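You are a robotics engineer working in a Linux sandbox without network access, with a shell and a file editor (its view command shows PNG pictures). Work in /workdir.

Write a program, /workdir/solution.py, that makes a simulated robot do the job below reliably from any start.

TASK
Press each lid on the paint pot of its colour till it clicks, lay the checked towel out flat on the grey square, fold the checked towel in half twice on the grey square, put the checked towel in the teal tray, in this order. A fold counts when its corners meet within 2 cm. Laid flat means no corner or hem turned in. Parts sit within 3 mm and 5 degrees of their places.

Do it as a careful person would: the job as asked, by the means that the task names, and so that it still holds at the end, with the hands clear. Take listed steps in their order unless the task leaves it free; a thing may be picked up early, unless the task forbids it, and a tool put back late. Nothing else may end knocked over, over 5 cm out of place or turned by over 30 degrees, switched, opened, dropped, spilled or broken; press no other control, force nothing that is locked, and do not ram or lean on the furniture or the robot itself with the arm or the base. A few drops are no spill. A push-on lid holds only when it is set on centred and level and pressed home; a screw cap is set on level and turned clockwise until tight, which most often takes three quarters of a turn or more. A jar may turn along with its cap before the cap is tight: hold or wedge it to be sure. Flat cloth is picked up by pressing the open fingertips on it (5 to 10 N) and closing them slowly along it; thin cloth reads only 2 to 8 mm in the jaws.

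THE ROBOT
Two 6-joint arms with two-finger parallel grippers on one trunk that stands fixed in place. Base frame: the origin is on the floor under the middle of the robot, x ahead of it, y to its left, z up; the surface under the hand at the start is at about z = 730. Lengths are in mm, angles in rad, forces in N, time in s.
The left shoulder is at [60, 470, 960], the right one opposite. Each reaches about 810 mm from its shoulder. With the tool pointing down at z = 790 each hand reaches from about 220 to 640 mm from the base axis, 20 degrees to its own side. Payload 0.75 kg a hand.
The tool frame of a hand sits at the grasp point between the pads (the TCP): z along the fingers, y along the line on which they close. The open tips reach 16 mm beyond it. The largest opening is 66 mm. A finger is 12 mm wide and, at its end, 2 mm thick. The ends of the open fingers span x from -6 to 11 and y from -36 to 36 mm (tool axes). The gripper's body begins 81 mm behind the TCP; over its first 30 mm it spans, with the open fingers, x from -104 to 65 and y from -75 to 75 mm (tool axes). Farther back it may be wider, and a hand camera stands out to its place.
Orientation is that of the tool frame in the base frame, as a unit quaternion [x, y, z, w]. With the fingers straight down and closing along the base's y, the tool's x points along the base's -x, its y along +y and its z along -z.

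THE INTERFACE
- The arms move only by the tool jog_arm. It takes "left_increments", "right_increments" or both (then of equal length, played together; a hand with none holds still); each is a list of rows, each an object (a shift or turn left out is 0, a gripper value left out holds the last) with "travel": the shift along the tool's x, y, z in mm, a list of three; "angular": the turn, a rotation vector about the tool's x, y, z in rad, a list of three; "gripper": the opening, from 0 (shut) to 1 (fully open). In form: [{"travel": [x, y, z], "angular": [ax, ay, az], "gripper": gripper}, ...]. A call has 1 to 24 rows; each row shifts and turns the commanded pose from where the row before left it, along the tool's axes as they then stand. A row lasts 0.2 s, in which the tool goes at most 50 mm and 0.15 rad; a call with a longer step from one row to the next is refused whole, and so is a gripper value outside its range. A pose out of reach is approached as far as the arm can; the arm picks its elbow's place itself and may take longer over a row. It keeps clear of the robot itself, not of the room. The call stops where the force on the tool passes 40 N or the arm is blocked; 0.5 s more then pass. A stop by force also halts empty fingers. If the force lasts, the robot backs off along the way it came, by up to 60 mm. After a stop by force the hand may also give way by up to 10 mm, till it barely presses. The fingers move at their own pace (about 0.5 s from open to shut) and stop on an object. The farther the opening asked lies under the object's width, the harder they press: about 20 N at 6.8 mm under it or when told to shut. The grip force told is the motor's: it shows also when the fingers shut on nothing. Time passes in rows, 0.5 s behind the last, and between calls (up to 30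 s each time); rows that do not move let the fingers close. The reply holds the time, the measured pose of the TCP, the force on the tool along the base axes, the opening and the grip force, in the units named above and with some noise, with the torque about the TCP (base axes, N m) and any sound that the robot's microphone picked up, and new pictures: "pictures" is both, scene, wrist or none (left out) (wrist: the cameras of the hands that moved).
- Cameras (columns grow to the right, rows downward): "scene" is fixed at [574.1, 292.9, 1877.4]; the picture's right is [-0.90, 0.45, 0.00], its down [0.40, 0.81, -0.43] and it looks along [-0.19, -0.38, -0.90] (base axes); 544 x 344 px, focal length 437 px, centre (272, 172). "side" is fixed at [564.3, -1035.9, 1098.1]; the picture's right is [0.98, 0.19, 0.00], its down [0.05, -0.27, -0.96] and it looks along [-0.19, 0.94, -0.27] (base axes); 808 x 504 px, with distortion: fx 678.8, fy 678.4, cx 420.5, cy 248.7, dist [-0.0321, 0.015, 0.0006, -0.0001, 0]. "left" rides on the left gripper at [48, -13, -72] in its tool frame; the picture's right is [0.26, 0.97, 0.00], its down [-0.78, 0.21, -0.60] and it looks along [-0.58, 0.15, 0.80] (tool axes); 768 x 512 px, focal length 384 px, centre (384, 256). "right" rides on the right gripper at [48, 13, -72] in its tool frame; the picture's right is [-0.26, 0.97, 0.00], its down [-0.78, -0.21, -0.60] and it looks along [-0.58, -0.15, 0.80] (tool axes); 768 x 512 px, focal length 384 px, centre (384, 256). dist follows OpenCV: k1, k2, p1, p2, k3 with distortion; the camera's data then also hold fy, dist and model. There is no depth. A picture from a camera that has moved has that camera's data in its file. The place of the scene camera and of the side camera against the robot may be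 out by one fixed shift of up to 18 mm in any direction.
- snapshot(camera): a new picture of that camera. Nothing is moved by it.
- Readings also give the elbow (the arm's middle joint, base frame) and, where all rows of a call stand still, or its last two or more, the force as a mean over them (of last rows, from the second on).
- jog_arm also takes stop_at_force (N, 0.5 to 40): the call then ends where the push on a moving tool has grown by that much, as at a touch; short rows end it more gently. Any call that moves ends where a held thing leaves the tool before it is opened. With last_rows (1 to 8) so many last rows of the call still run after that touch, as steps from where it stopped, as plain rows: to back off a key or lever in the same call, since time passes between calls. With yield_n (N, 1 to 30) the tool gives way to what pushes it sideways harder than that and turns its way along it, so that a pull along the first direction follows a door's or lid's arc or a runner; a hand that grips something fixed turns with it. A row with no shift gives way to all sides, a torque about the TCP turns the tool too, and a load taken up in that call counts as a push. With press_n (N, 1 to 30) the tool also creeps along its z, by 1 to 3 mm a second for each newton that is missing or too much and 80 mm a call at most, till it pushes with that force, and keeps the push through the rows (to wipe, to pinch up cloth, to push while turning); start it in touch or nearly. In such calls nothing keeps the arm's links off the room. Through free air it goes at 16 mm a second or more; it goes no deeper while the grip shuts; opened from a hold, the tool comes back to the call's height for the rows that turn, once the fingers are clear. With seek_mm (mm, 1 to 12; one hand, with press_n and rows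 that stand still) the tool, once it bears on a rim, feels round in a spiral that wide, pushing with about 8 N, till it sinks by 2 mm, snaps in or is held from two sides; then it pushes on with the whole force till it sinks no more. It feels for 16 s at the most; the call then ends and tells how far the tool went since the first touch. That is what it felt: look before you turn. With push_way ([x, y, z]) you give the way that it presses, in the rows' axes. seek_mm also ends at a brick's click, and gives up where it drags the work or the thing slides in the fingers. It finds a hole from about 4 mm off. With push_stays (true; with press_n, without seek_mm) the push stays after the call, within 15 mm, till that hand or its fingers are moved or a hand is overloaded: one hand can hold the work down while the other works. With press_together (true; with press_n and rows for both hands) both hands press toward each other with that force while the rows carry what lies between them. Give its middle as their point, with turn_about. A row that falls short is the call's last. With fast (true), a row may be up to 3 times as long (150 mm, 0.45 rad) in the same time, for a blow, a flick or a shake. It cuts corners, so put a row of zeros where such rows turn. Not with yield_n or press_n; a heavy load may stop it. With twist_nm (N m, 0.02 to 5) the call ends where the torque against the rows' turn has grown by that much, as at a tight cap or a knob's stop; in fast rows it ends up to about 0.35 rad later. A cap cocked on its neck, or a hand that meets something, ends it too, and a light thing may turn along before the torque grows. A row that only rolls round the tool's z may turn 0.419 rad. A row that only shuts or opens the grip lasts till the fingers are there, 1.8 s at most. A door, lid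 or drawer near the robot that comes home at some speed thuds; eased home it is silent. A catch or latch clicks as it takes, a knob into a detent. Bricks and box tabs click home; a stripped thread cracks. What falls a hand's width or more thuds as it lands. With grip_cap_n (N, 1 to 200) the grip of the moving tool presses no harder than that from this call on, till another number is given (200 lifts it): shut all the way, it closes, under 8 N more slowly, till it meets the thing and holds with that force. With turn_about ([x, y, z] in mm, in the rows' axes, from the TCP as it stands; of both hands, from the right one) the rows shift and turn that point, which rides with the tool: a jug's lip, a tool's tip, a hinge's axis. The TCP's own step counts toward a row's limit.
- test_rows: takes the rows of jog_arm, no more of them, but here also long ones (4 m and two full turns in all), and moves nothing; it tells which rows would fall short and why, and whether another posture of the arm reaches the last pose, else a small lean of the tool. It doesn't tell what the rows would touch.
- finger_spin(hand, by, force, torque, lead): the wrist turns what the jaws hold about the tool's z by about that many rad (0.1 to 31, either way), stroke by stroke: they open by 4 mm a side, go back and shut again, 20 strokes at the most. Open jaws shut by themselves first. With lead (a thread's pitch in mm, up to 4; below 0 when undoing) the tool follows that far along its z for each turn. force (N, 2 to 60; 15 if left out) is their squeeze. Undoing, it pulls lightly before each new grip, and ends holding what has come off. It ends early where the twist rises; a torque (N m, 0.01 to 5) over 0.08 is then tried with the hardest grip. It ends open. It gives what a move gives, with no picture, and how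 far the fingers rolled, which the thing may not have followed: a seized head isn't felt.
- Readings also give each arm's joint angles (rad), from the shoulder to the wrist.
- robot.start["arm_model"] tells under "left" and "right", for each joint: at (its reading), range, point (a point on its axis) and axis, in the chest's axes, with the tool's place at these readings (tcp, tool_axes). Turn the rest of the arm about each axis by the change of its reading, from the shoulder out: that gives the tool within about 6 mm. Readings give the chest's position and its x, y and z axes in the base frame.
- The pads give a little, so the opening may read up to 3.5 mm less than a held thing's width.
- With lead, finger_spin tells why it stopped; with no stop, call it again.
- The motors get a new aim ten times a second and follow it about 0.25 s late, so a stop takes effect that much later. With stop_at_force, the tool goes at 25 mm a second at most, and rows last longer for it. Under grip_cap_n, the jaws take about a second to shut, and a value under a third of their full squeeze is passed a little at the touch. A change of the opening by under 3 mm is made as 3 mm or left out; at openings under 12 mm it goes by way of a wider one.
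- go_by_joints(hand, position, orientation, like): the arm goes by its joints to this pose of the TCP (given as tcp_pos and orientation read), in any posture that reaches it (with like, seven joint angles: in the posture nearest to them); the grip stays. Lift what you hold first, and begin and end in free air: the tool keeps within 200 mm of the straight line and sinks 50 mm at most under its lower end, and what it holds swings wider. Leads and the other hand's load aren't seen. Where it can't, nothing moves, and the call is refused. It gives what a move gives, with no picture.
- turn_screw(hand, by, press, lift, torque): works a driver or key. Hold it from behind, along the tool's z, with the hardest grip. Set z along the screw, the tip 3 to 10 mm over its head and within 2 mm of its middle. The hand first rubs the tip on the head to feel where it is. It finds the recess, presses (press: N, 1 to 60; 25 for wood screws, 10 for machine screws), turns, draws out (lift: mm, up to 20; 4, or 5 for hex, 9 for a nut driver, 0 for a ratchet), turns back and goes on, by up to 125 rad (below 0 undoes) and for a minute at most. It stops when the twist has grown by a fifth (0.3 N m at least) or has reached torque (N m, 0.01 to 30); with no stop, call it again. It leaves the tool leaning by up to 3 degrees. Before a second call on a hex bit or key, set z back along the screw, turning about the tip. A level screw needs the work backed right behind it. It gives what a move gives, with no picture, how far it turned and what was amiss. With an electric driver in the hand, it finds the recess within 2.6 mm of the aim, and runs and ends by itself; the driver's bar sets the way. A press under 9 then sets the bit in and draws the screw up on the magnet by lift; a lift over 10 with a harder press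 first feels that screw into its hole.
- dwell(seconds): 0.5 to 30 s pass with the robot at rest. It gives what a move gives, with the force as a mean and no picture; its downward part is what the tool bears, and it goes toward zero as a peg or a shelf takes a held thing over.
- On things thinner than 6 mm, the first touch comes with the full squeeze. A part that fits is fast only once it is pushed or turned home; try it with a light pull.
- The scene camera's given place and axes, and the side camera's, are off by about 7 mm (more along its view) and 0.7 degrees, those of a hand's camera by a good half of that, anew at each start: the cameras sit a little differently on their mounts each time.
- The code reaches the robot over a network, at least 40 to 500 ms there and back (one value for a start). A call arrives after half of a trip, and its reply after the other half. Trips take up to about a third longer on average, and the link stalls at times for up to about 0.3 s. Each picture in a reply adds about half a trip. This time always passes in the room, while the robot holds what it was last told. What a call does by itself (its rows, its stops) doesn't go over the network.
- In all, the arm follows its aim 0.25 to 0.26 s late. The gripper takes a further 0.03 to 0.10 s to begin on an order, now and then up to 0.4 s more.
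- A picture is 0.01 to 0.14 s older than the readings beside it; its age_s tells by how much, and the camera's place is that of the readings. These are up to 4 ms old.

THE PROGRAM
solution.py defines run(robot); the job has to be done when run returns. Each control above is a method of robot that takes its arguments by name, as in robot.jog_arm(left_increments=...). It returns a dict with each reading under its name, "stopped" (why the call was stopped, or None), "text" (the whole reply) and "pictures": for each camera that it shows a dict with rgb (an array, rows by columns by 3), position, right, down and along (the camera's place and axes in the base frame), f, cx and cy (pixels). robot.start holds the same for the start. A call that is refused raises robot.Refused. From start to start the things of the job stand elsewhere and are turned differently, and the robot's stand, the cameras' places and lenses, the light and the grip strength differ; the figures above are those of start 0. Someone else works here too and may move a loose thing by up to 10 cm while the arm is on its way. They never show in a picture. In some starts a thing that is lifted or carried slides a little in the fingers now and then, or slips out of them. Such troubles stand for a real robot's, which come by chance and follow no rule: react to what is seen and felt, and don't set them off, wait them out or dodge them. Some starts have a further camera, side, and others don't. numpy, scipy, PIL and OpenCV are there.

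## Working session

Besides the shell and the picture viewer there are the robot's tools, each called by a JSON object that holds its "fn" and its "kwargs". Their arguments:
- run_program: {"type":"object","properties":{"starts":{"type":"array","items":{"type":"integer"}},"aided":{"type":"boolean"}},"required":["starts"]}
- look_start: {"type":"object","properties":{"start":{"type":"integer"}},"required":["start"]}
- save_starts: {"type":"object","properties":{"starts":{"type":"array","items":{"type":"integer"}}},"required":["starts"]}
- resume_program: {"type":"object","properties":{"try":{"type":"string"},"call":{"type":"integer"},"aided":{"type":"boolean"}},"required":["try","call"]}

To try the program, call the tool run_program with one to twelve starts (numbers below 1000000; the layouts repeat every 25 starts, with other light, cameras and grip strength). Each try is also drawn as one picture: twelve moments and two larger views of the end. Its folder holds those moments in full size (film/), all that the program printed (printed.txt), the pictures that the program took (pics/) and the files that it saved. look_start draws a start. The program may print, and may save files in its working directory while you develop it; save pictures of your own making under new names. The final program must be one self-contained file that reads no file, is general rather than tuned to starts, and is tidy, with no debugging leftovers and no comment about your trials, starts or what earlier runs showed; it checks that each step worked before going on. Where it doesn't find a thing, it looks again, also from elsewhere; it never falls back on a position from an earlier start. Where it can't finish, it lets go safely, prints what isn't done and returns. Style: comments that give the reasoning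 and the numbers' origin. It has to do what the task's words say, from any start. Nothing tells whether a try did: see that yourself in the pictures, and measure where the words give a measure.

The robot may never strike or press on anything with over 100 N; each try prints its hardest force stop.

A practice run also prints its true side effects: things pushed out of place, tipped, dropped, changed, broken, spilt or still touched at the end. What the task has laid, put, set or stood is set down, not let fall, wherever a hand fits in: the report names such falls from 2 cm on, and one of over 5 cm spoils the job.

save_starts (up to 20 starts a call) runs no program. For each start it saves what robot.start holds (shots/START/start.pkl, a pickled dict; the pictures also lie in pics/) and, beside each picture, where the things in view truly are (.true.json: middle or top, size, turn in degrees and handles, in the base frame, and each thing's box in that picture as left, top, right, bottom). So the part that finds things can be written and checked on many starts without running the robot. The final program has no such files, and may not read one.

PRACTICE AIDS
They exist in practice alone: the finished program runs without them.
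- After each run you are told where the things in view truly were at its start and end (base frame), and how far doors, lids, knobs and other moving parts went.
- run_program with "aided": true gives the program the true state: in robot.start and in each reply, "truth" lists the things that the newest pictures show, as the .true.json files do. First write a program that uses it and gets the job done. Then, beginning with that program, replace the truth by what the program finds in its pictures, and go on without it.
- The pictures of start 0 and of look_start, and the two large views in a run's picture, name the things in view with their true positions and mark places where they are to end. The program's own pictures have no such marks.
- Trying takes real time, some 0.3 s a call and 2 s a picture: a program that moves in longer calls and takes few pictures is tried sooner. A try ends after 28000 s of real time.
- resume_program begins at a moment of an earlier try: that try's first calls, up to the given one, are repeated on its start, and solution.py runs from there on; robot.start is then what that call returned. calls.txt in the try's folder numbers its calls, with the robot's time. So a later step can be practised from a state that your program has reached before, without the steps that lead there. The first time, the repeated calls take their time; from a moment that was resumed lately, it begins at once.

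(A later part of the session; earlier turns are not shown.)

View /workdir/tmp/m.png

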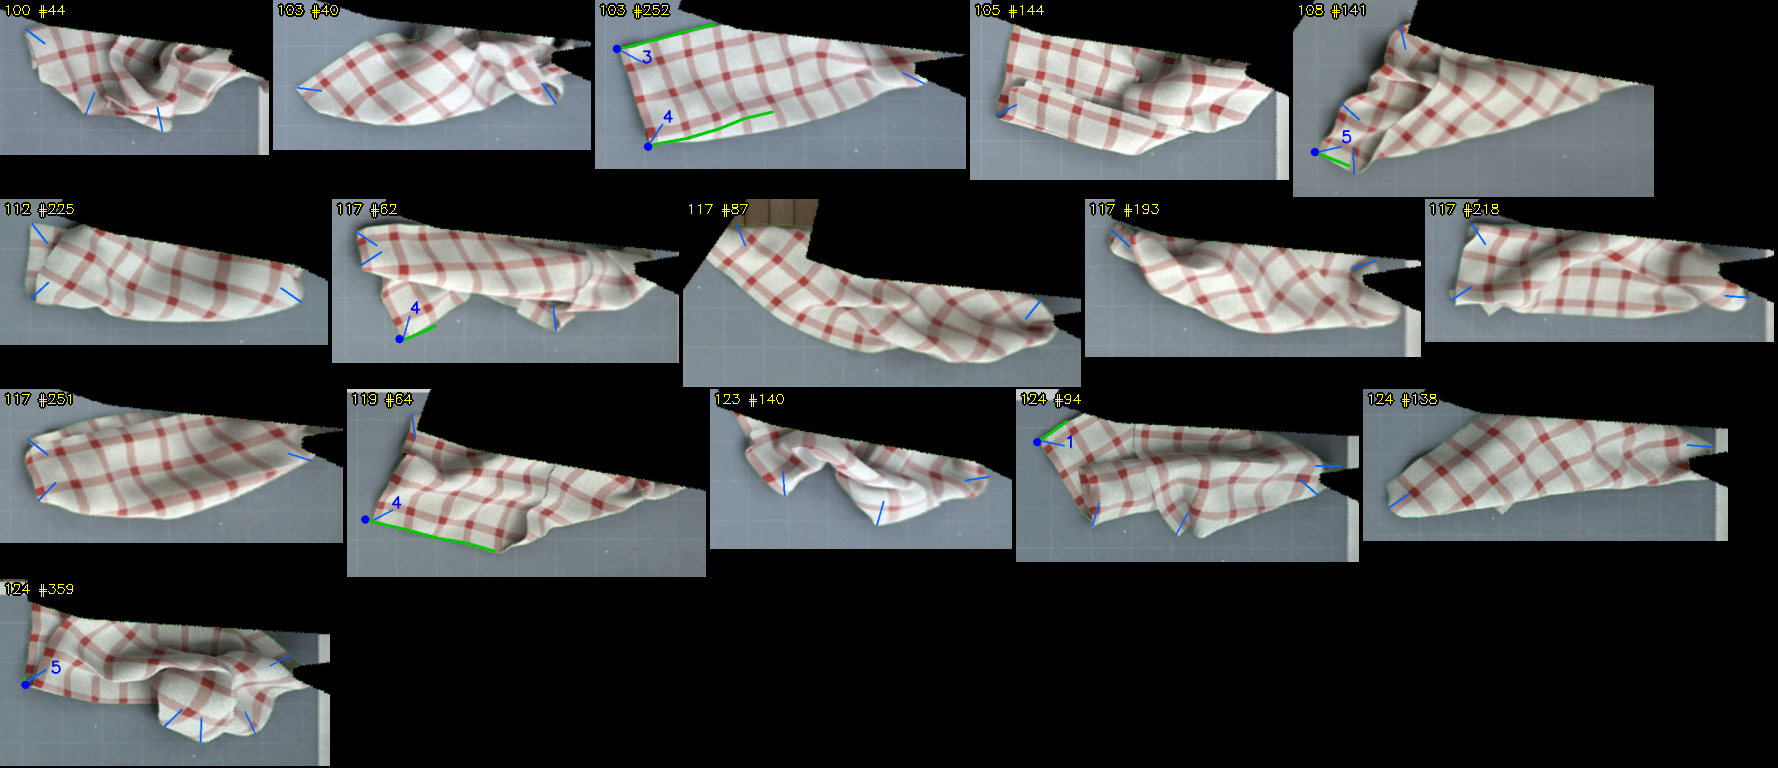

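```bash
cd /workdir; wc -l src/*.py dev/*.py; cat src/g_towel.py
```

```text
   159 src/a_head.py
   351 src/b_arm.py
   167 src/c_square.py
   100 src/d_lidsee.py
   210 src/e_lids.py
   154 src/f_clothsee.py
   114 src/f_clothsee2.py
    33 src/f_tray.py
   265 src/g_towel.py
   399 src/h_job.py
    26 src/i_main.py
     5 dev/both.py
    60 dev/devlog.py
    22 dev/e1.py
     2 dev/e10.py
     8 dev/e11.py
    34 dev/e12.py
    25 dev/e13.py
    29 dev/e14.py
    34 dev/e15.py
    11 dev/e16.py
    32 dev/e17.py
    16 dev/e18.py
    35 dev/e19.py
    19 dev/e2.py
    38 dev/e20.py
    29 dev/e21.py
    39 dev/e22.py
    10 dev/e23.py
    21 dev/e24.py
     7 dev/e25.py
     7 dev/e26.py
    16 dev/e27.py
    14 dev/e28.py
    10 dev/e29.py
    32 dev/e3.py
    17 dev/e30.py
    26 dev/e31.py
    16 dev/e32.py
    10 dev/e33.py
    17 dev/e34.py
    11 dev/e35.py
    23 dev/e36.py
    15 dev/e37.py
    13 dev/e38.py
     6 dev/e39.py
    20 dev/e4.py
    20 dev/e40.py
    22 dev/e41.py
    16 dev/e42.py
    14 dev/e5.py
    10 dev/e6.py
    52 dev/e7.py
    13 dev/e8.py
    51 dev/e9.py
    60 dev/grid0.py
    67 dev/lib0.py
    89 dev/lib1.py
    15 dev/show.py
   104 dev/tools.py
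    31 dev/tw.py
    17 dev/tw2.py
  3288 total
# ---------------------------------------------------------------- handling cloth

SIGHT = unit(vec(-0.26, 0, 1.04))  # the middle of the part of the picture that the fingers leave free
JAWS = 50.0  # the opening that a pinch begins with; from under 40 the stiff cloth raises no pleat
# How far from its shoulder a hand can work on the counter, and how far it can carry things 130 mm or more above it.
REACH, HIGH_REACH = 665.0, 738.0
SQUEEZE = 16.0  # with a set force the jaws close on against the friction of the counter; without, they stall


class Hands:
    """Looking at cloth, pinching it, carrying it and letting it go."""

    def __init__(self, rig):
        self.rig, self.left, self.right = rig, rig.left, rig.right
        self.tray = None
        self.twist = {}  # for each hand that holds cloth: its yaw less the bearing that the cloth has from it

    def spot(self, x, y, height=0.0):
        return at(self.rig.corner + (x, y), TABLE + height)

    def in_reach(self, x, y, way, reach=REACH):
        """x and y from the square's corner, moved along way until the right hand reaches them."""
        place = vec(x, y)
        while self.right.distance(self.spot(*place)) > reach and norm(place - (x, y)) < 300:
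            place += 5 * vec(*way)
        return place

    def park(self, arm):
        tip = self.spot(70, 520, 270) if arm is self.left else self.spot(70, -330, 250)
        if norm(arm.tip - tip) > 30:
            self.rig.travel(arm, *arm.reaching(tip), width=OPEN)

    def view_of(self, arm, point, distance, yaw):
        """A picture with point in the free part, from as straight above as the arm reaches."""
        poses = []
        for lean in range(0, 51, 5):
            axes = tool(yaw, lean, arm.bearing(point))
            tip = at(point, TABLE) - axes @ (LENS + distance * SIGHT)
            poses.append((min(self.rig.room(arm, tip, axes), 20), -lean, tip, axes))
            if poses[-1][0] == 20:
                break
        self.rig.travel(arm, *max(poses, key=lambda pose: pose[:2])[2:], height=TABLE + 90, width=OPEN)
        return self.rig.look(arm)

    def outline(self, arm, point, yaw=0.0, distance=470, most=4):
        """Look at point, and on from there until all of the towel is seen."""
        views = []
        while point is not None and len(views) < most:
            views.append(self.view_of(arm, point, distance, yaw))
            outline = Outline(views, self.rig.corner, self.tray)
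            point = outline.beyond([other.tip for other in self.twist])
        debug(outline, views)
        return outline

    # ---- taking hold

    def touch(self, arm, middle, axes, opening, force, above=0.0):
        """Bring the fingertips down on cloth and press; from 4 mm above a single layer the press finds it."""
        self.rig.travel(arm, at(middle, TABLE + 45 + above), axes, height=TABLE + 90, width=opening)
        for height, step in ((15, 12), (4, 8)):
            if self.rig.move({arm: (at(middle, TABLE + height + above), axes)}, step=step, stop_at_force=16)["stopped"]:
                break
        self.rig.press(arm, [{}] * 4, force)

    @staticmethod
    def stroke(arm, shift, widths):
        """Rows that shift the hand along the counter in even steps, one for each opening (None keeps the last)."""
        travel = (arm.pose()[1].T @ at(shift / len(widths), 0)).tolist()
        return [{"travel": travel} if width is None else {"travel": travel, "gripper": width / OPEN} for width in widths]

    def pinch(self, arm, middle, axes, way, opening=JAWS):
        """Press both fingertips on the cloth and shut them; tells whether they hold it."""
        self.touch(arm, middle, axes, opening, 8)
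        self.rig.press(arm, [{"gripper": 0.0}, {}, {}], 8, grip_cap_n=SQUEEZE)
        return self.caught(arm, axes, way)

    def astride(self, arm, point, way, roll):
        """Axes with the jaws along way, and the finger that lies behind set lower by roll."""
        options = [(abs(lean) + abs(wrap(yaw - arm.bearing(point))) / 10,
                    turn(at(-across(way), 0) * np.radians(roll)) @ tool(yaw, lean))
                   for yaw in bearing(way) + vec(-90, 90) for lean in range(-48, 49, 4)]
        return self.rig.best_axes(arm, at(point, TABLE), options)

    def pinch_edge(self, arm, edge, inward, depth, roll):
        """Pinch all layers at an edge: one finger pins them depth inside it, the other shoves them up from the counter.

        A plain pinch takes the top layer alone. The roll makes up for the layers under the inner finger.
        """
        opening = depth + 10
        axes = self.astride(arm, edge + depth * inward, inward, roll)
        self.touch(arm, edge + (depth - opening / 2) * inward, axes, opening, 10, 2)
        # The jaws take four rows to shut; meanwhile the hand follows, so that the inner finger stands still.
        self.rig.press(arm, self.stroke(arm, opening / 2 * inward, [0] * 4) + [{}, {}], 10, grip_cap_n=SQUEEZE)
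        return self.caught(arm, axes, bearing(inward))

    def caught(self, arm, axes, way):
        """Lift a pinch off the counter, and note how it holds the cloth if it does."""
        self.rig.move({arm: (arm.tip + 16 * UP, axes)}, step=10, width=0)
        say('PINCH', arm.name, arm.tip[:2] - self.rig.corner, 'twist', int(wrap(tilt_and_yaw(axes)[1] - way)), arm.width, arm.squeeze)
        if self.holds(arm):
            self.twist[arm] = wrap(tilt_and_yaw(axes)[1] - way)
        return arm in self.twist

    @staticmethod
    def holds(*arms):
        """A pleat reads from 1.5 mm for one layer to 14 for four."""
        return all(0.8 < arm.width < 20 for arm in arms)

    def hold_for(self, arm, outline, wish, way):
        """The hand's pose for a pinch near wish, its pleat along way if that can be. Both fingers have to find cloth."""
        inside = morph(outline.mask, cv2.MORPH_ERODE, 4)
        shifts = np.mgrid[-24:25:2, -24:25:2].reshape(2, -1).T
        other = (self.right if arm is self.left else self.left).hulls()[2]
        options, middles = [], {}
        for twist in (1 if arm is self.left else -1) * np.arange(-45, 121, 15):  # the wrist can keep these on the way
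            yaw = way + twist
            feet = np.array([jaw * (JAWS / 2) * across(heading(yaw)) + end * heading(yaw)
                             for jaw in (-1, 1) for end in (-3, 3)])
            costs = np.linalg.norm(shifts, axis=1) + 50 * ~outline.value(inside, (wish + shifts)[:, None] + feet).all(1)
            for lean in range(-49, 50, 7):
                axes = tool(yaw, lean)
                apart = np.linalg.norm((at(wish, TABLE) + HULL @ axes.T)[:, None] - other, axis=2).min()
                middles[id(axes)] = wish + shifts[costs.argmin()]
                options.append((costs.min() + 25 * abs(np.sin(np.radians(twist))) + abs(twist) / 20 + abs(lean) / 3
                                + 2 * max(0, 70 - apart), axes))
        axes = self.rig.best_axes(arm, at(wish, TABLE), options)
        return middles[id(axes)], axes

    def take(self, arm, tip, hem=None):
        """Look at a tip from nearby, for it may have been moved, and pinch it; deeper at each try.

        With the direction of a hem, the pleat runs along that and has to be of one layer.
        """
        for deeper in (0, 7, 14):
            towards = arm.bearing(tip.point)
            yaw = towards + np.clip(wrap(bearing(tip.inward) - towards), -120, 120)
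            outline = self.outline(arm, tip.point + 20 * tip.inward, yaw, 260, 1)
            near = [other for other in outline.handles() if norm(other.point - tip.point) < 50]
            if not near:
                return False
            tip = min(near, key=lambda other: norm(other.point - tip.point) + 3 * other.error)
            if hem is None:  # any nearer to the tip, and that stays bent
                way, wish = bearing(tip.inward), tip.point + (43 + deeper) * tip.inward
            else:
                side = across(hem) * np.sign(across(hem) @ tip.inward)
                way, wish = bearing(hem), tip.point + (30 + deeper) * hem + (36 + deeper / 2) * side
            middle, axes = self.hold_for(arm, outline, wish, way)
            say('TIP', tip.point - self.rig.corner, type(tip).__name__, int(way), 'hem' if hem is not None else '', 'shift', middle - wish)
            if self.pinch(arm, middle, axes, way):
                if hem is None or arm.width < 3.8 or deeper:
                    return True
                self.let_go(arm)
        return False

    # ---- sliding

    def slide(self, arm, point, shift, opening, above=0.0):
        """Press the open fingertips on the cloth and draw it along; pressed layers slide as one. Gives how far it went."""
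        options = [(abs(lean) + abs(aside) / 3, tool(bearing(shift) + half + aside, lean))
                   for lean in range(-45, 46, 3) for half in (0, 180) for aside in (-30, 0, 30)]
        self.touch(arm, point, self.rig.best_axes(arm, at(point + shift, TABLE), options), opening, 6, above)
        start, shift = arm.tip, shift + 6 * unit(shift)  # the soft arm stays that much behind
        self.rig.press(arm, self.stroke(arm, shift, [None] * int(2 + norm(shift) / 12)) + [{}], 6)
        shift = (arm.tip - start)[:2]
        self.withdraw(arm)
        return shift

    def drag(self, outline, shift):
        """Draw the towel along from just inside its leading edge: it slides like a plate."""
        way = unit(shift)
        ray = outline.points.mean(0) + np.outer(np.arange(0, 300, 3), way)
        feet = ray[:, None] + np.outer((-1, 1), OPEN / 2 * across(way))
        good = outline.value(morph(outline.mask, cv2.MORPH_ERODE, 20), feet).all(1)
        good &= self.tray.outside(np.hstack([feet, feet + shift])).min(1) > 25
        good &= (ray + shift)[:, 0] > BENCH_X + 50
        self.park(self.right)
        self.slide(self.left, ray[np.flatnonzero(good).max(initial=0)], shift, OPEN, 2)

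    # ---- carrying

    def held(self, arm, tip, way):
        """A pose at tip in which the held cloth has the bearing way; level if near the counter."""
        yaw, towards = way + self.twist[arm], arm.bearing(tip)
        if tip[2] < TABLE + 12 and abs(wrap(yaw - towards)) < ROLL:
            return self.rig.level(arm, tip, yaw)
        pose = arm.reaching(tip, yaw)
        if self.rig.room(arm, *pose) > 12:
            return pose
        yaw = tilt_and_yaw(pose[1])[1]
        return tip, self.rig.best_axes(arm, tip, [(abs(lean) + abs(aside) / 7, tool(yaw, lean, towards + aside))
                                                  for lean in range(-20, 66, 5) for aside in range(-40, 41, 20)])

    def carry(self, ways, stations, gap=0.0, step=25):
        """Carry the cloth through stations (x, y, height).

        ways gives the cloth's bearing from each hand; a second hand keeps gap from the first, that way.
        """
        offset = gap * heading(next(iter(ways.values())))
        for *place, height in stations:
            poses = {arm: self.held(arm, self.spot(*(place + k * offset), height), way)
                     for k, (arm, way) in enumerate(ways.items())}
            if not self.shift(poses, step):
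                return False
        return True

    def shift(self, poses, step):
        """Move the hands that hold cloth; tells whether they got there and still hold it."""
        for _ in range(4):  # a pleat that settles in the jaws stops the call just as one that leaves them
            stopped = self.rig.move(poses, step=step)["stopped"]
            if not stopped or "left the tool" not in stopped or not self.holds(*poses):
                break
        return not stopped and self.holds(*poses)

    def lift(self, height):
        return self.shift({arm: (at(arm.tip, TABLE + height), arm.pose()[1]) for arm in self.twist}, 25)

    def gap(self):
        return norm(self.left.tip - self.right.tip)

    def stretch(self):
        """Draw the hands apart until the cloth between them is taut, and give the gap at which it just is."""
        arms, pulls = (self.left, self.right), []
        while self.gap() < norm(TOWEL) and self.holds(*arms) and len(pulls) < 30:
            way = unit(self.left.tip - self.right.tip)
            self.rig.move({arm: (arm.tip + side * 6 * way, arm.pose()[1]) for arm, side in zip(arms, (1, -1))}, step=6)
            pulls.append((self.right.force - self.left.force) @ way)
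            if pulls[-1] > min(min(pulls) + 7, 22):  # the least pull read is the joints' friction
                break
        say('TAUT', round(self.gap()), np.array(pulls))
        return self.gap() - 7

    # ---- letting go

    def smooth_down(self, shifts, farther=0.0):
        """Open the fingers while they press and shift outward, which draws each pleat flat; then draw on farther."""
        for arm, shift in shifts.items():
            self.rig.press(arm, [{}] * 4, 7)
            rows = self.stroke(arm, shift, [*np.linspace(0, JAWS, 5)[1:], None])
            if farther:
                rows += self.stroke(arm, farther * unit(shift), [None] * 4)
            self.rig.press(arm, rows + [{}], 7, push_stays=True, grip_cap_n=200)
        self.withdraw(*shifts)

    def unhook(self, arm, point, outward, opening, above=0.0):
        """An edge stays bent back after a pinch: one finger pins the cloth at point, the other sweeps the edge flat."""
        self.touch(arm, point, self.astride(arm, point, outward, 6), 0, 8, 5 + above)
        self.rig.press(arm, self.stroke(arm, opening / 2 * outward, np.linspace(0, opening, 5)[1:]) + [{}, {}], 8,
                       grip_cap_n=200)
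        self.withdraw(arm)

    def let_go(self, *arms, opening=JAWS):
        """Set down what these hands hold, or all hands, and open them."""
        arms = arms or list(self.twist)
        for arm in arms:
            if self.holds(arm) and arm.tip[2] > TABLE + 50:
                way = tilt_and_yaw(arm.pose()[1])[1] - self.twist[arm]
                self.rig.move({arm: self.held(arm, at(arm.tip, TABLE + 35), way)}, step=25, stop_at_force=20)
        if arms:
            self.rig.grip(arms, opening)
            self.withdraw(*arms)

    def withdraw(self, *arms):
        self.rig.move({arm: (arm.tip + 70 * UP, arm.pose()[1]) for arm in arms}, step=20)
        for arm in arms:
            self.twist.pop(arm, None)
```

```bash
cd /workdir; cat src/h_job.py
```

```text
# ---------------------------------------------------------------- spreading, folding and putting away

ROUNDS = 30
RUN = 290  # how far the hands must go to lay the towel's width without slack
LANE = 95.0  # x, from the square's corner, of the line that the towel is drawn out along
# Where a hand looks for the towel: x and y from the square's corner, and yaw; the right hand looks right of y = -100.
SEARCHES = [(90, -60, -60), (150, 250, 0), (250, -200, 0), (100, -380, 0), (330, 350, 0)]
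# The towel's outline after no, one and two folds, and in the tray: its sides, by how much these may be
# shorter and longer, and how far it may stray from its corners and from straight sides. A neat towel
# measures within 7 mm on all of these; a corner or hem that is turned in or sticks out makes 15 or more.
Shape = namedtuple("Shape", "size shorter longer dent wave")
FLAT, HALF = Shape(TOWEL, 13, 10, 16, 15), Shape(TOWEL / (2, 1), 12, 14, 16, 15)
QUARTER, STORED = Shape(TOWEL / 2, 9, 13, 16, 12), Shape(TOWEL / 2, 16, 18, 20, 16)


class Towel(Hands):
    """The towel's part of the job.

    Cloth is always laid by letting it hang and then dragging it while the hands sink. As its lowest
    edge touches down they sink by only 2 in 5, since a steeper descent tucks that edge under.
    """

    def __init__(self, rig):
        super().__init__(rig)
        self.moved = False  # off the lids
        self.last_grip, self.laid_near, self.lays, self.pulls = None, None, 0, 0  # of the spreading so far
        self.steps_done = 0  # of laying flat, folding, folding again and putting away

    def run(self):
        """Look, and do the step that the towel's shape calls for; after one that went wrong, spread it afresh."""
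        self.find_tray()
        outline, tried = self.find(), 0
        for _ in range(ROUNDS):
            where = 150, 230
            if tried == 3 and self.has_shape(outline, STORED) and self.tray.outside(outline.edge).max() < 0:
                self.steps_done = 4
                return
            if tried >= 2 and self.lies_as(outline, QUARTER):
                self.steps_done = tried = 3
                self.put_away(outline)
                where = self.tray.middle - self.rig.corner
            elif tried >= 1 and self.lies_as(outline, HALF):
                self.steps_done = tried = 2
                self.fold_across(outline)
                where = 130, 130
            elif self.lies_as(outline, FLAT):
                self.steps_done = tried = 1
                self.laid_near, self.lays, self.pulls = None, 0, 0
                self.fold_lengthwise(outline)
            else:
                self.steps_done = tried = 0
                self.spread(outline)
            self.let_go()
            truth_towel(self.rig, 'step%d' % tried)
            outline = self.find(where)
        raise Unfinished("the towel does not come out neatly")

    def find(self, where=None):
        """The towel's whole outline with the hands clear of it, looking first where it is expected."""
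        for x, y, yaw in ([] if where is None else [(*where, 0)]) + SEARCHES:
            stored = self.tray.outside(self.spot(x, y)) < -50
            arm, other = (self.right, self.left) if y < -100 or stored else (self.left, self.right)
            self.park(other)
            outline = self.outline(arm, self.spot(x, y), yaw)
            if outline.found:
                return outline
        raise Unfinished("the towel is not to be seen")

    def find_tray(self):
        self.park(self.right)
        if self.rig.scene_corner is not None:
            self.tray = find_tray(self.rig.overview(), self.rig.corner) or self.tray
        for x, y in ((330, -170), (250, -50), (330, -300)):
            if self.tray is None:
                self.tray = find_tray(self.view_of(self.right, self.spot(x, y), 450, 0), self.rig.corner)
        if self.tray is None:
            raise Unfinished("the tray is not to be seen")
        say('TRAY', self.tray[0] - self.rig.corner, bearing(self.tray[1]))

    def has_shape(self, outline, shape):
        corners, dent, wave = outline.quadrangle()
        off = np.linalg.norm(np.roll(corners, -1, 0) - corners, axis=1) - np.tile(sorted(shape.size)[::-1], 2)
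        place = outline.edge - self.rig.corner
        if abs(off).max() < 60: say('SHAPE', shape.size, 'off', off, 'dent %.1f wave %.1f area %.2f' % (dent, wave, outline.area / shape.size.prod()), place.min(0), place.max(0))
        return -shape.shorter < off.min() and off.max() < shape.longer and dent < shape.dent and wave < shape.wave

    def lies_as(self, outline, shape):
        """Whether the towel has this shape and lies on the square."""
        place = outline.edge - self.rig.corner
        return self.has_shape(outline, shape) and place.min() > -2 and np.all(place < SQUARE + 2)

    def margin(self):
        """y for the towel's right hem: on the square, and clear of the tray, which may jut onto it."""
        return next((y for y in range(22, 150, 4)
                     if self.tray.outside(self.rig.corner + np.linspace((0, y), (320, y), 30)).min() > 15), 150)

    @staticmethod
    def reaches(arm, tip):
        return arm.distance(tip.point + 45 * tip.inward) < REACH + 12

    def bring_near(self, outline, point):
        """Drag the towel by the least that brings point within the right hand's reach, but not onto the tray or off the counter."""
        shifts = np.mgrid[-120:41:5, -180:1:5].reshape(2, -1).T
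        edges = outline.edge[::10] + shifts[:, None]
        faults = (3 * (self.right.distance(point + shifts) - REACH + 10), 10 - self.tray.outside(edges).min(1),
                  self.rig.corner[0] - 30 - edges[..., 0].min(1))
        self.drag(outline, shifts[(np.linalg.norm(shifts, axis=1) + 3 * np.maximum(faults, 0).sum(0)).argmin()].astype(float))

    def plan_lay(self, away, gap, full):
        """For a lay away from the robot or towards it: the right hand's start and end, and the left's bearing from it.

        Where the tray or the right arm's reach leave no room for the whole run, a slanting lay may have it.
        """
        corner, best = self.rig.corner, (np.inf,)
        ends = corner + np.mgrid[0:401:8, -100:201:8].reshape(2, -1).T
        for line, run in product(range(65, 116, 5), range(full, 179, -20)):
            side = heading(line)
            way = across(side) * (-1 if away else 1)
            lefts, starts = ends + gap * side, ends - run * way
            towel = ends[:, None] + [a * side + b * way for a in (-30, gap + 30) for b in (36, -239)]
            right_hem = ends[:, None] - 30 * side - np.outer(np.arange(-36, run - 20, 20), way)
            faults = (self.right.distance(ends) - REACH, self.left.distance(lefts) - REACH,
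                      self.right.distance(starts) - HIGH_REACH,
                      265 - np.minimum(ends, lefts)[:, 0],  # any nearer, and the hands would meet the robot's bench
                      max(200, corner[0] - 35) - np.minimum(starts, starts + gap * side)[:, 0],  # the cloth hangs clear of it
                      # The hand leans near the tray, so that the roots of its fingers have to clear the rim too.
                      42 - self.tray.outside(ends), 35 - self.tray.outside(ends - (20, 30)),
                      8 - self.tray.outside(right_hem).min(1))
            off_square = np.maximum(corner + 10 - towel, 0).max(1).sum(1)
            costs = (10 * np.maximum(faults, 0).sum(0) + full - run + 1.5 * abs(line - 90) + 0.3 * off_square
                     + 0.1 * self.right.distance(towel[:, :2]).max(1))
            k = costs.argmin()
            if costs[k] < best[0]:
                best = costs[k], starts[k] - corner, ends[k] - corner, line
        return best[1:]

    # ---- spreading

    def take_to_square(self):
        """Take the towel off a lid, if that has not been done yet; tells whether it was taken now."""
        if self.moved:
            return False
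        self.find_tray()
        for _ in range(4):
            if not self.moved:
                self.draw_out(self.find())
                self.let_go()
        self.park(self.left)
        return True

    def spread(self, outline):
        """One move towards a flat towel: pull it straight if it is nearly so, lay it by a hem if one shows, else bare one."""
        hems = [(right, left) for right, left in outline.checks.whole_hems() if unit(left.point - right.point)[1] > 0.3]
        say('HEMS', round(outline.area / TOWEL.prod(), 2), len(hems), 'pulls', self.pulls, 'lays', self.lays)
        if self.has_shape(outline, FLAT):
            say('DRAG')
            self.drag(outline, self.rig.corner + (15, self.margin()) - outline.edge.min(0))
        elif len(hems) == 2 and outline.area > 0.78 * TOWEL.prod() and self.pulls < 4:
            self.pulls += 1
            self.pull_straight(*hems)
        elif hems and self.lays < 4:
            # The hem that was held last may be caught in a fold.
            right, left = min(hems, key=lambda hem: self.is_near(*hem) == self.laid_near)
            way = unit(left.point - right.point)
            if not self.reaches(self.right, right):
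                say('NEAR')
                self.lays += 0.5
                self.bring_near(outline, right.point + 45 * right.inward)
                return
            self.last_grip, self.pulls, self.lays = None, 0, self.lays + 1
            self.park(self.right)
            if self.take(self.left, left, -way) and self.take(self.right, right, way):
                self.lay_by_hem(self.is_near(right, left))
        else:
            self.pulls, self.lays = 0, 0
            if self.draw_out(outline) and self.show_ears() and self.take_ear():
                self.lay_by_hem(True)

    @staticmethod
    def is_near(right, left):
        """Whether a hem is on the robot's side of the cloth."""
        return (right.inward + left.inward) @ across(left.point - right.point) < 0

    def draw_out(self, outline):
        """The left hand hangs the towel from a tip and lays it along the lane; it then still holds that tip.

        The corner that is farthest from the grip hangs lowest, and so trails and comes to lie free.
        Tells whether the tip is likely to be a corner itself: one that the stripes prove, or one that trailed.
        """
        def merit(tip):
            far = 0.0 if last_grip is None else norm(tip.point - last_grip) / 300
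            return (far - tip.error / 10 - self.left.lean_for(at(tip.point, TABLE)) / 60
                    - (self.tray.outside(tip.point) < 30))

        last_grip, self.last_grip = self.last_grip, None
        tips = sorted(outline.handles(), key=merit)
        near = [tip for tip in tips if self.reaches(self.left, tip)]
        if not near:
            self.park(self.left)
            tips = [tip for tip in tips if self.reaches(self.right, tip)]
            if tips and self.take(self.right, tips[-1]) and self.lift(150):
                self.carry({self.right: -90}, [(LANE, -100, 250), (*self.in_reach(LANE, 100, (0, -1)), 30)])
            return False
        self.park(self.right)
        if not (self.take(self.left, near[-1]) and self.lift(160)):
            return False
        first = -150 - self.rig.corner[1]  # as far to the right as the arm reaches up there
        last = min(505, self.in_reach(LANE, 300, (0, -1))[1] + 335)
        way = {self.left: -90}
        # Hung from a corner the towel is up to 430 long, from elsewhere down to 300.
        if not (self.carry(way, [(LANE, first + 100, 455), (LANE, first, 435)], step=35)
                and self.carry(way, [(LANE, first + 400, 285), (LANE, last - 15, 110), (LANE, last, 25)])):
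            return False
        self.last_grip, self.moved = self.left.tip[:2], True
        truth_towel(self.rig, 'drawn')
        return last_grip is not None or isinstance(near[-1], Corner)

    def show_ears(self):
        """The right hand takes the trailing corner too, and the towel is laid folded along the line between the two.

        If that is a diagonal, the other two corners then stick out towards the robot. The right hand holds on.
        """
        held = self.left.tip[:2]
        outline = self.outline(self.right, self.spot(LANE, held[1] - self.rig.corner[1] - 370), 70, 380, 1)
        tips = [tip for tip in outline.handles() if self.reaches(self.right, tip) and norm(tip.point - held) > 250]
        if not tips or not self.take(self.right, max(tips, key=lambda tip: norm(tip.point - held) - 4 * tip.error)):
            return False
        self.last_grip = None
        if not self.carry({self.right: 90, self.left: -90}, [(LANE, 75, 265)], self.gap() - 15):
            return False
        gap = self.stretch() - 10
        start, end, line = self.plan_lay(True, gap, RUN)
        say('EARS', start, end, line)
        # The two flaps hang up to 230 low.
        if not self.carry({self.right: line, self.left: line + 180},
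                          [(*start, 245), (*(0.65 * start + 0.35 * end), 180), (*end, 9)], gap, 20):
            return False
        self.smooth_down({self.left: 15 * heading(line)})
        return True

    def take_ear(self):
        """The left hand takes the ear that shares a long hem with the corner in the right hand.

        If the other ear's flap lies across that hem it would be left hanging over it: so it is folded back first.
        """
        held, line = self.right.tip[:2], unit((self.left.tip - self.right.tip)[:2])
        for first in (True, False):
            outline = self.outline(self.left, held + 190 * line + 100 * across(line), most=1)
            truth_towel(self.rig, 'ears')
            checks = outline.checks
            ears = [tip for tip in outline.handles() if (tip.point - held) @ across(line) > 50]
            # From the grip, the far end of the long hem lies 360 mm off and that of the short one 245; less with creases.
            longs = [tip for tip in ears if (norm(tip.point - held) > 250 and unit(held - tip.point) @ tip.along > 0.8
                                             if isinstance(tip, Corner) else 300 < norm(tip.point - held) < 390)]
            shorts = [tip for tip in ears if isinstance(tip, Corner) and unit(held - tip.point) @ tip.side > 0.8]
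            long = min(longs, key=lambda tip: tip.error, default=None)
            say('EAR', first, [(int(norm(t.point - held)), type(t).__name__, isinstance(t, Corner) and bool(checks.on_top(t))) for t in longs], [(int(norm(t.point - held)), bool(checks.on_top(t))) for t in shorts])
            free = isinstance(long, Corner) and checks.on_top(long)
            if first and shorts and not free and (long is None or checks.on_top(shorts[0])):
                if not self.take(self.left, shorts[0]):
                    return False
                here, there = self.left.tip[:2] - self.rig.corner, held + 205 * line - 50 * across(line) - self.rig.corner
                self.carry({self.left: bearing(shorts[0].inward)},
                           [(*(0.8 * here + 0.2 * there), 70), (*(0.4 * here + 0.6 * there), 90), (*there, 35)])
                self.let_go(self.left)
            elif long is not None:
                way = unit(held - long.point)
                self.twist[self.right] += wrap(bearing(line) - bearing(-way))
                return self.take(self.left, long, long.along if isinstance(long, Corner) else way)
            else:
                break
        return False

    def lay_by_hem(self, near):
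        """Hang the towel from both ends of a long hem and lay it out, with the same face up as the hem has now.

        The pleats run along the hem; slanting ones would leave ridges across the towel. Beyond them a strip
        hangs down, which the drag would tuck under: so the hands stay above it, and come down backwards.
        """
        self.laid_near = near
        if not (self.lift(120) and self.carry({self.right: 90, self.left: -90}, [(140, 75, 300)], min(self.gap() - 10, 290))):
            return
        gap = self.stretch()
        truth_towel(self.rig, 'hem')
        start, end, line = self.plan_lay(not near, gap, RUN + 30)
        ways, way = {self.right: line, self.left: line + 180}, unit(end - start)
        back, farther = VARIANT(), max(0, round(norm(end - start)) - RUN)
        end = end - (JAWS / 2 + farther) * way
        say('LAY', near, start, end, line, 'back', back, 'farther', farther)
        # The other hem hangs 220 low under the hands, and a little lower between them.
        if (self.carry(ways, [(*start, 245), (*(start + 75 * way), 205), (*(end + back * way), 34)], gap, 20)
                and self.carry(ways, [(*end, 7)], gap, 10)):
            truth_towel(self.rig, 'laid')
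            self.smooth_down({self.left: JAWS / 2 * way + 2 * heading(line),
                              self.right: JAWS / 2 * way - 2 * heading(line)}, farther)

    def pull_straight(self, first, second):
        """The right hand pins the shorter diagonal and the left draws its other end out, till no slack is left in it."""
        (pin, end), (other, _) = sorted(((first[0], second[1]), (second[0], first[1])),
                                        key=lambda ends: norm(ends[1].point - ends[0].point))
        way, slack = unit(end.point - pin.point), norm(TOWEL) - norm(end.point - pin.point)
        # Both press close to their corners, so as to be outside any fold.
        point = self.rig.corner + self.in_reach(*(pin.point + 32 * pin.inward - self.rig.corner),
                                                unit(other.point - pin.point))
        say('PULL', point - self.rig.corner, end.point - self.rig.corner, 'slack', slack, 'other', norm(TOWEL) - norm(other.point - _.point))
        options = [(abs(lean) + abs(yaw) / 10, tool(self.right.bearing(point) + yaw, lean))
                   for lean in range(-48, 49, 4) for yaw in range(-150, 151, 30)]
        self.touch(self.right, point, self.rig.best_axes(self.right, at(point, TABLE), options), 14, 9, 2)
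        self.rig.press(self.right, [{}], 9, push_stays=True)
        self.slide(self.left, end.point + 32 * end.inward, (max(slack, 0) + 6) * way, 14, 2)
        self.withdraw(self.right)

    # ---- folding

    @staticmethod
    def ends(outline):
        """The right and the left short side of the towel's outline, each as its near and its far corner."""
        corners = outline.quadrangle()[0]
        sides = sorted((corners[[1, 2]], corners[[3, 0]]), key=lambda side: side[:, 1].sum())
        return [side[side[:, 0].argsort()] for side in sides]

    def pinch_along(self, arm, point, way):
        """Raise a pleat at point, along way as nearly as the arm's reach allows."""
        axes = self.rig.best_axes(arm, at(point, TABLE), [(abs(lean) + 2 * abs(twist), tool(way + twist, lean))
                                                          for lean in range(-48, 49, 3) for twist in range(-24, 25, 8)])
        return any(self.pinch(arm, point, axes, way, opening) for opening in (JAWS, 58, 64))

    def fold_lengthwise(self, outline):
        """Lift the towel by its long middle line, so that both halves hang alike, and lay it down doubled."""
        def middles():
            right, left = (side.mean(0) for side in self.ends(outline))
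            way = unit(left - right)
            say('HALFWAY', [(outline.checks.halfway(p, across(way)) - p) @ across(way) for p in (right + 35 * way, left - 35 * way)])
            return [outline.checks.halfway(point, across(way)) - 3.5 * across(way)
                    for point in (right + 35 * way, left - 35 * way)]

        right, left = middles()
        if self.right.distance(right) > REACH + 12:
            self.bring_near(outline, right)
            outline = self.find((130, 210))
            right, left = middles()
        ways = {self.right: 90, self.left: -90}
        self.park(self.right)
        if not (self.pinch_along(self.left, left, bearing(right - left))
                and self.pinch_along(self.right, right, bearing(left - right)) and self.lift(140)):
            return
        truth_towel(self.rig, 'hanging')
        y, gap = self.margin() + 35, self.gap()
        start = self.in_reach(310, y, (-1, 0), HIGH_REACH)[0]
        end = max(55, 268 - self.rig.corner[0])  # any nearer, and the hands would meet the robot's bench
        # Less the pleat in the jaws, each half hangs 115 low.
        if self.carry(ways, [(start, y, 132), (start + 0.52 * (end - start), y, 80), (end, y, 9)], gap, 15):
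            self.rig.grip(self.twist, 14)  # the pleat would stay standing: push it over
            self.rig.move({arm: (arm.tip + (-22, 0, 2), arm.pose()[1]) for arm in self.twist}, step=12)
            self.withdraw(*ways)

    def fold_across(self, outline):
        """Take the left end of the doubled towel over to its right end; held off its middle, it would roll up."""
        right, left = (side.mean(0) for side in self.ends(outline))
        way = unit(right - left)
        self.park(self.right)
        if not self.pinch_edge(self.left, left - (5, 0), way, 44, 5):  # the soft arm creeps outward as it presses
            return
        start = self.left.tip[:2] - self.rig.corner
        end = start + (norm(right - left) - 2 * 46) * way  # as far inside the one end as the pinch was inside the other
        arc = [(*(start + share * (end - start)), height) for share, height in ((0.15, 80), (0.5, 140), (0.8, 90), (1, 22))]
        if self.carry({self.left: bearing(way)}, arc, step=18):
            self.let_go(opening=30)
            truth_towel(self.rig, 'hooked')
            self.unhook(self.left, self.rig.corner + end - 32 * way, way, OPEN)

    # ---- putting away

    def put_away(self, outline):
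        """Draw the folded towel into the tray by the corner where its own four meet, so that these cannot part."""
        right, left = self.ends(outline)
        way = unit(left.mean(0) - right.mean(0))
        edge = right[1] + 28 * unit(right[0] - right[1])
        place = edge + 48 * way - self.rig.corner
        shift = self.in_reach(*place, (-0.3, -0.95), 622) - place  # for this pinch the right hand must be nearly upright
        if shift.any():
            edge = edge + self.slide(self.left, np.mean([right, left], (0, 1)), shift, OPEN, 4)
        self.park(self.left)
        self.find_tray()
        if not any(self.pinch_edge(self.right, edge, way, depth, 7) for depth in (48, 54)):
            return
        truth_towel(self.rig, 'pinched3')
        middle, along = self.tray.middle - self.rig.corner, self.tray.way
        # In the end the pinch lies 40 mm beyond the towel's middle and 50 to its right; the towel trails
        # aslant behind it. At 130 mm up, the side that droops from the pinch clears the rim.
        start, end = self.right.tip[:2] - self.rig.corner, middle - 40 * across(along) - 48 * along
        back = 0.5 * across(along) + 0.87 * along
        if (self.carry({self.right: bearing(way)}, [(*start, 60), (*(0.85 * start + 0.15 * end), 125)], step=18)
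                and self.carry({self.right: bearing(along)},
                               [(*(end + 150 * back), 130), (*(end + 50 * back), 70), (*end, 22)], step=15)):
            self.let_go(opening=44)
            truth_towel(self.rig, 'released')
            self.unhook(self.right, self.rig.corner + end + 12 * along, -along, 56, TRAY_FLOOR)
```

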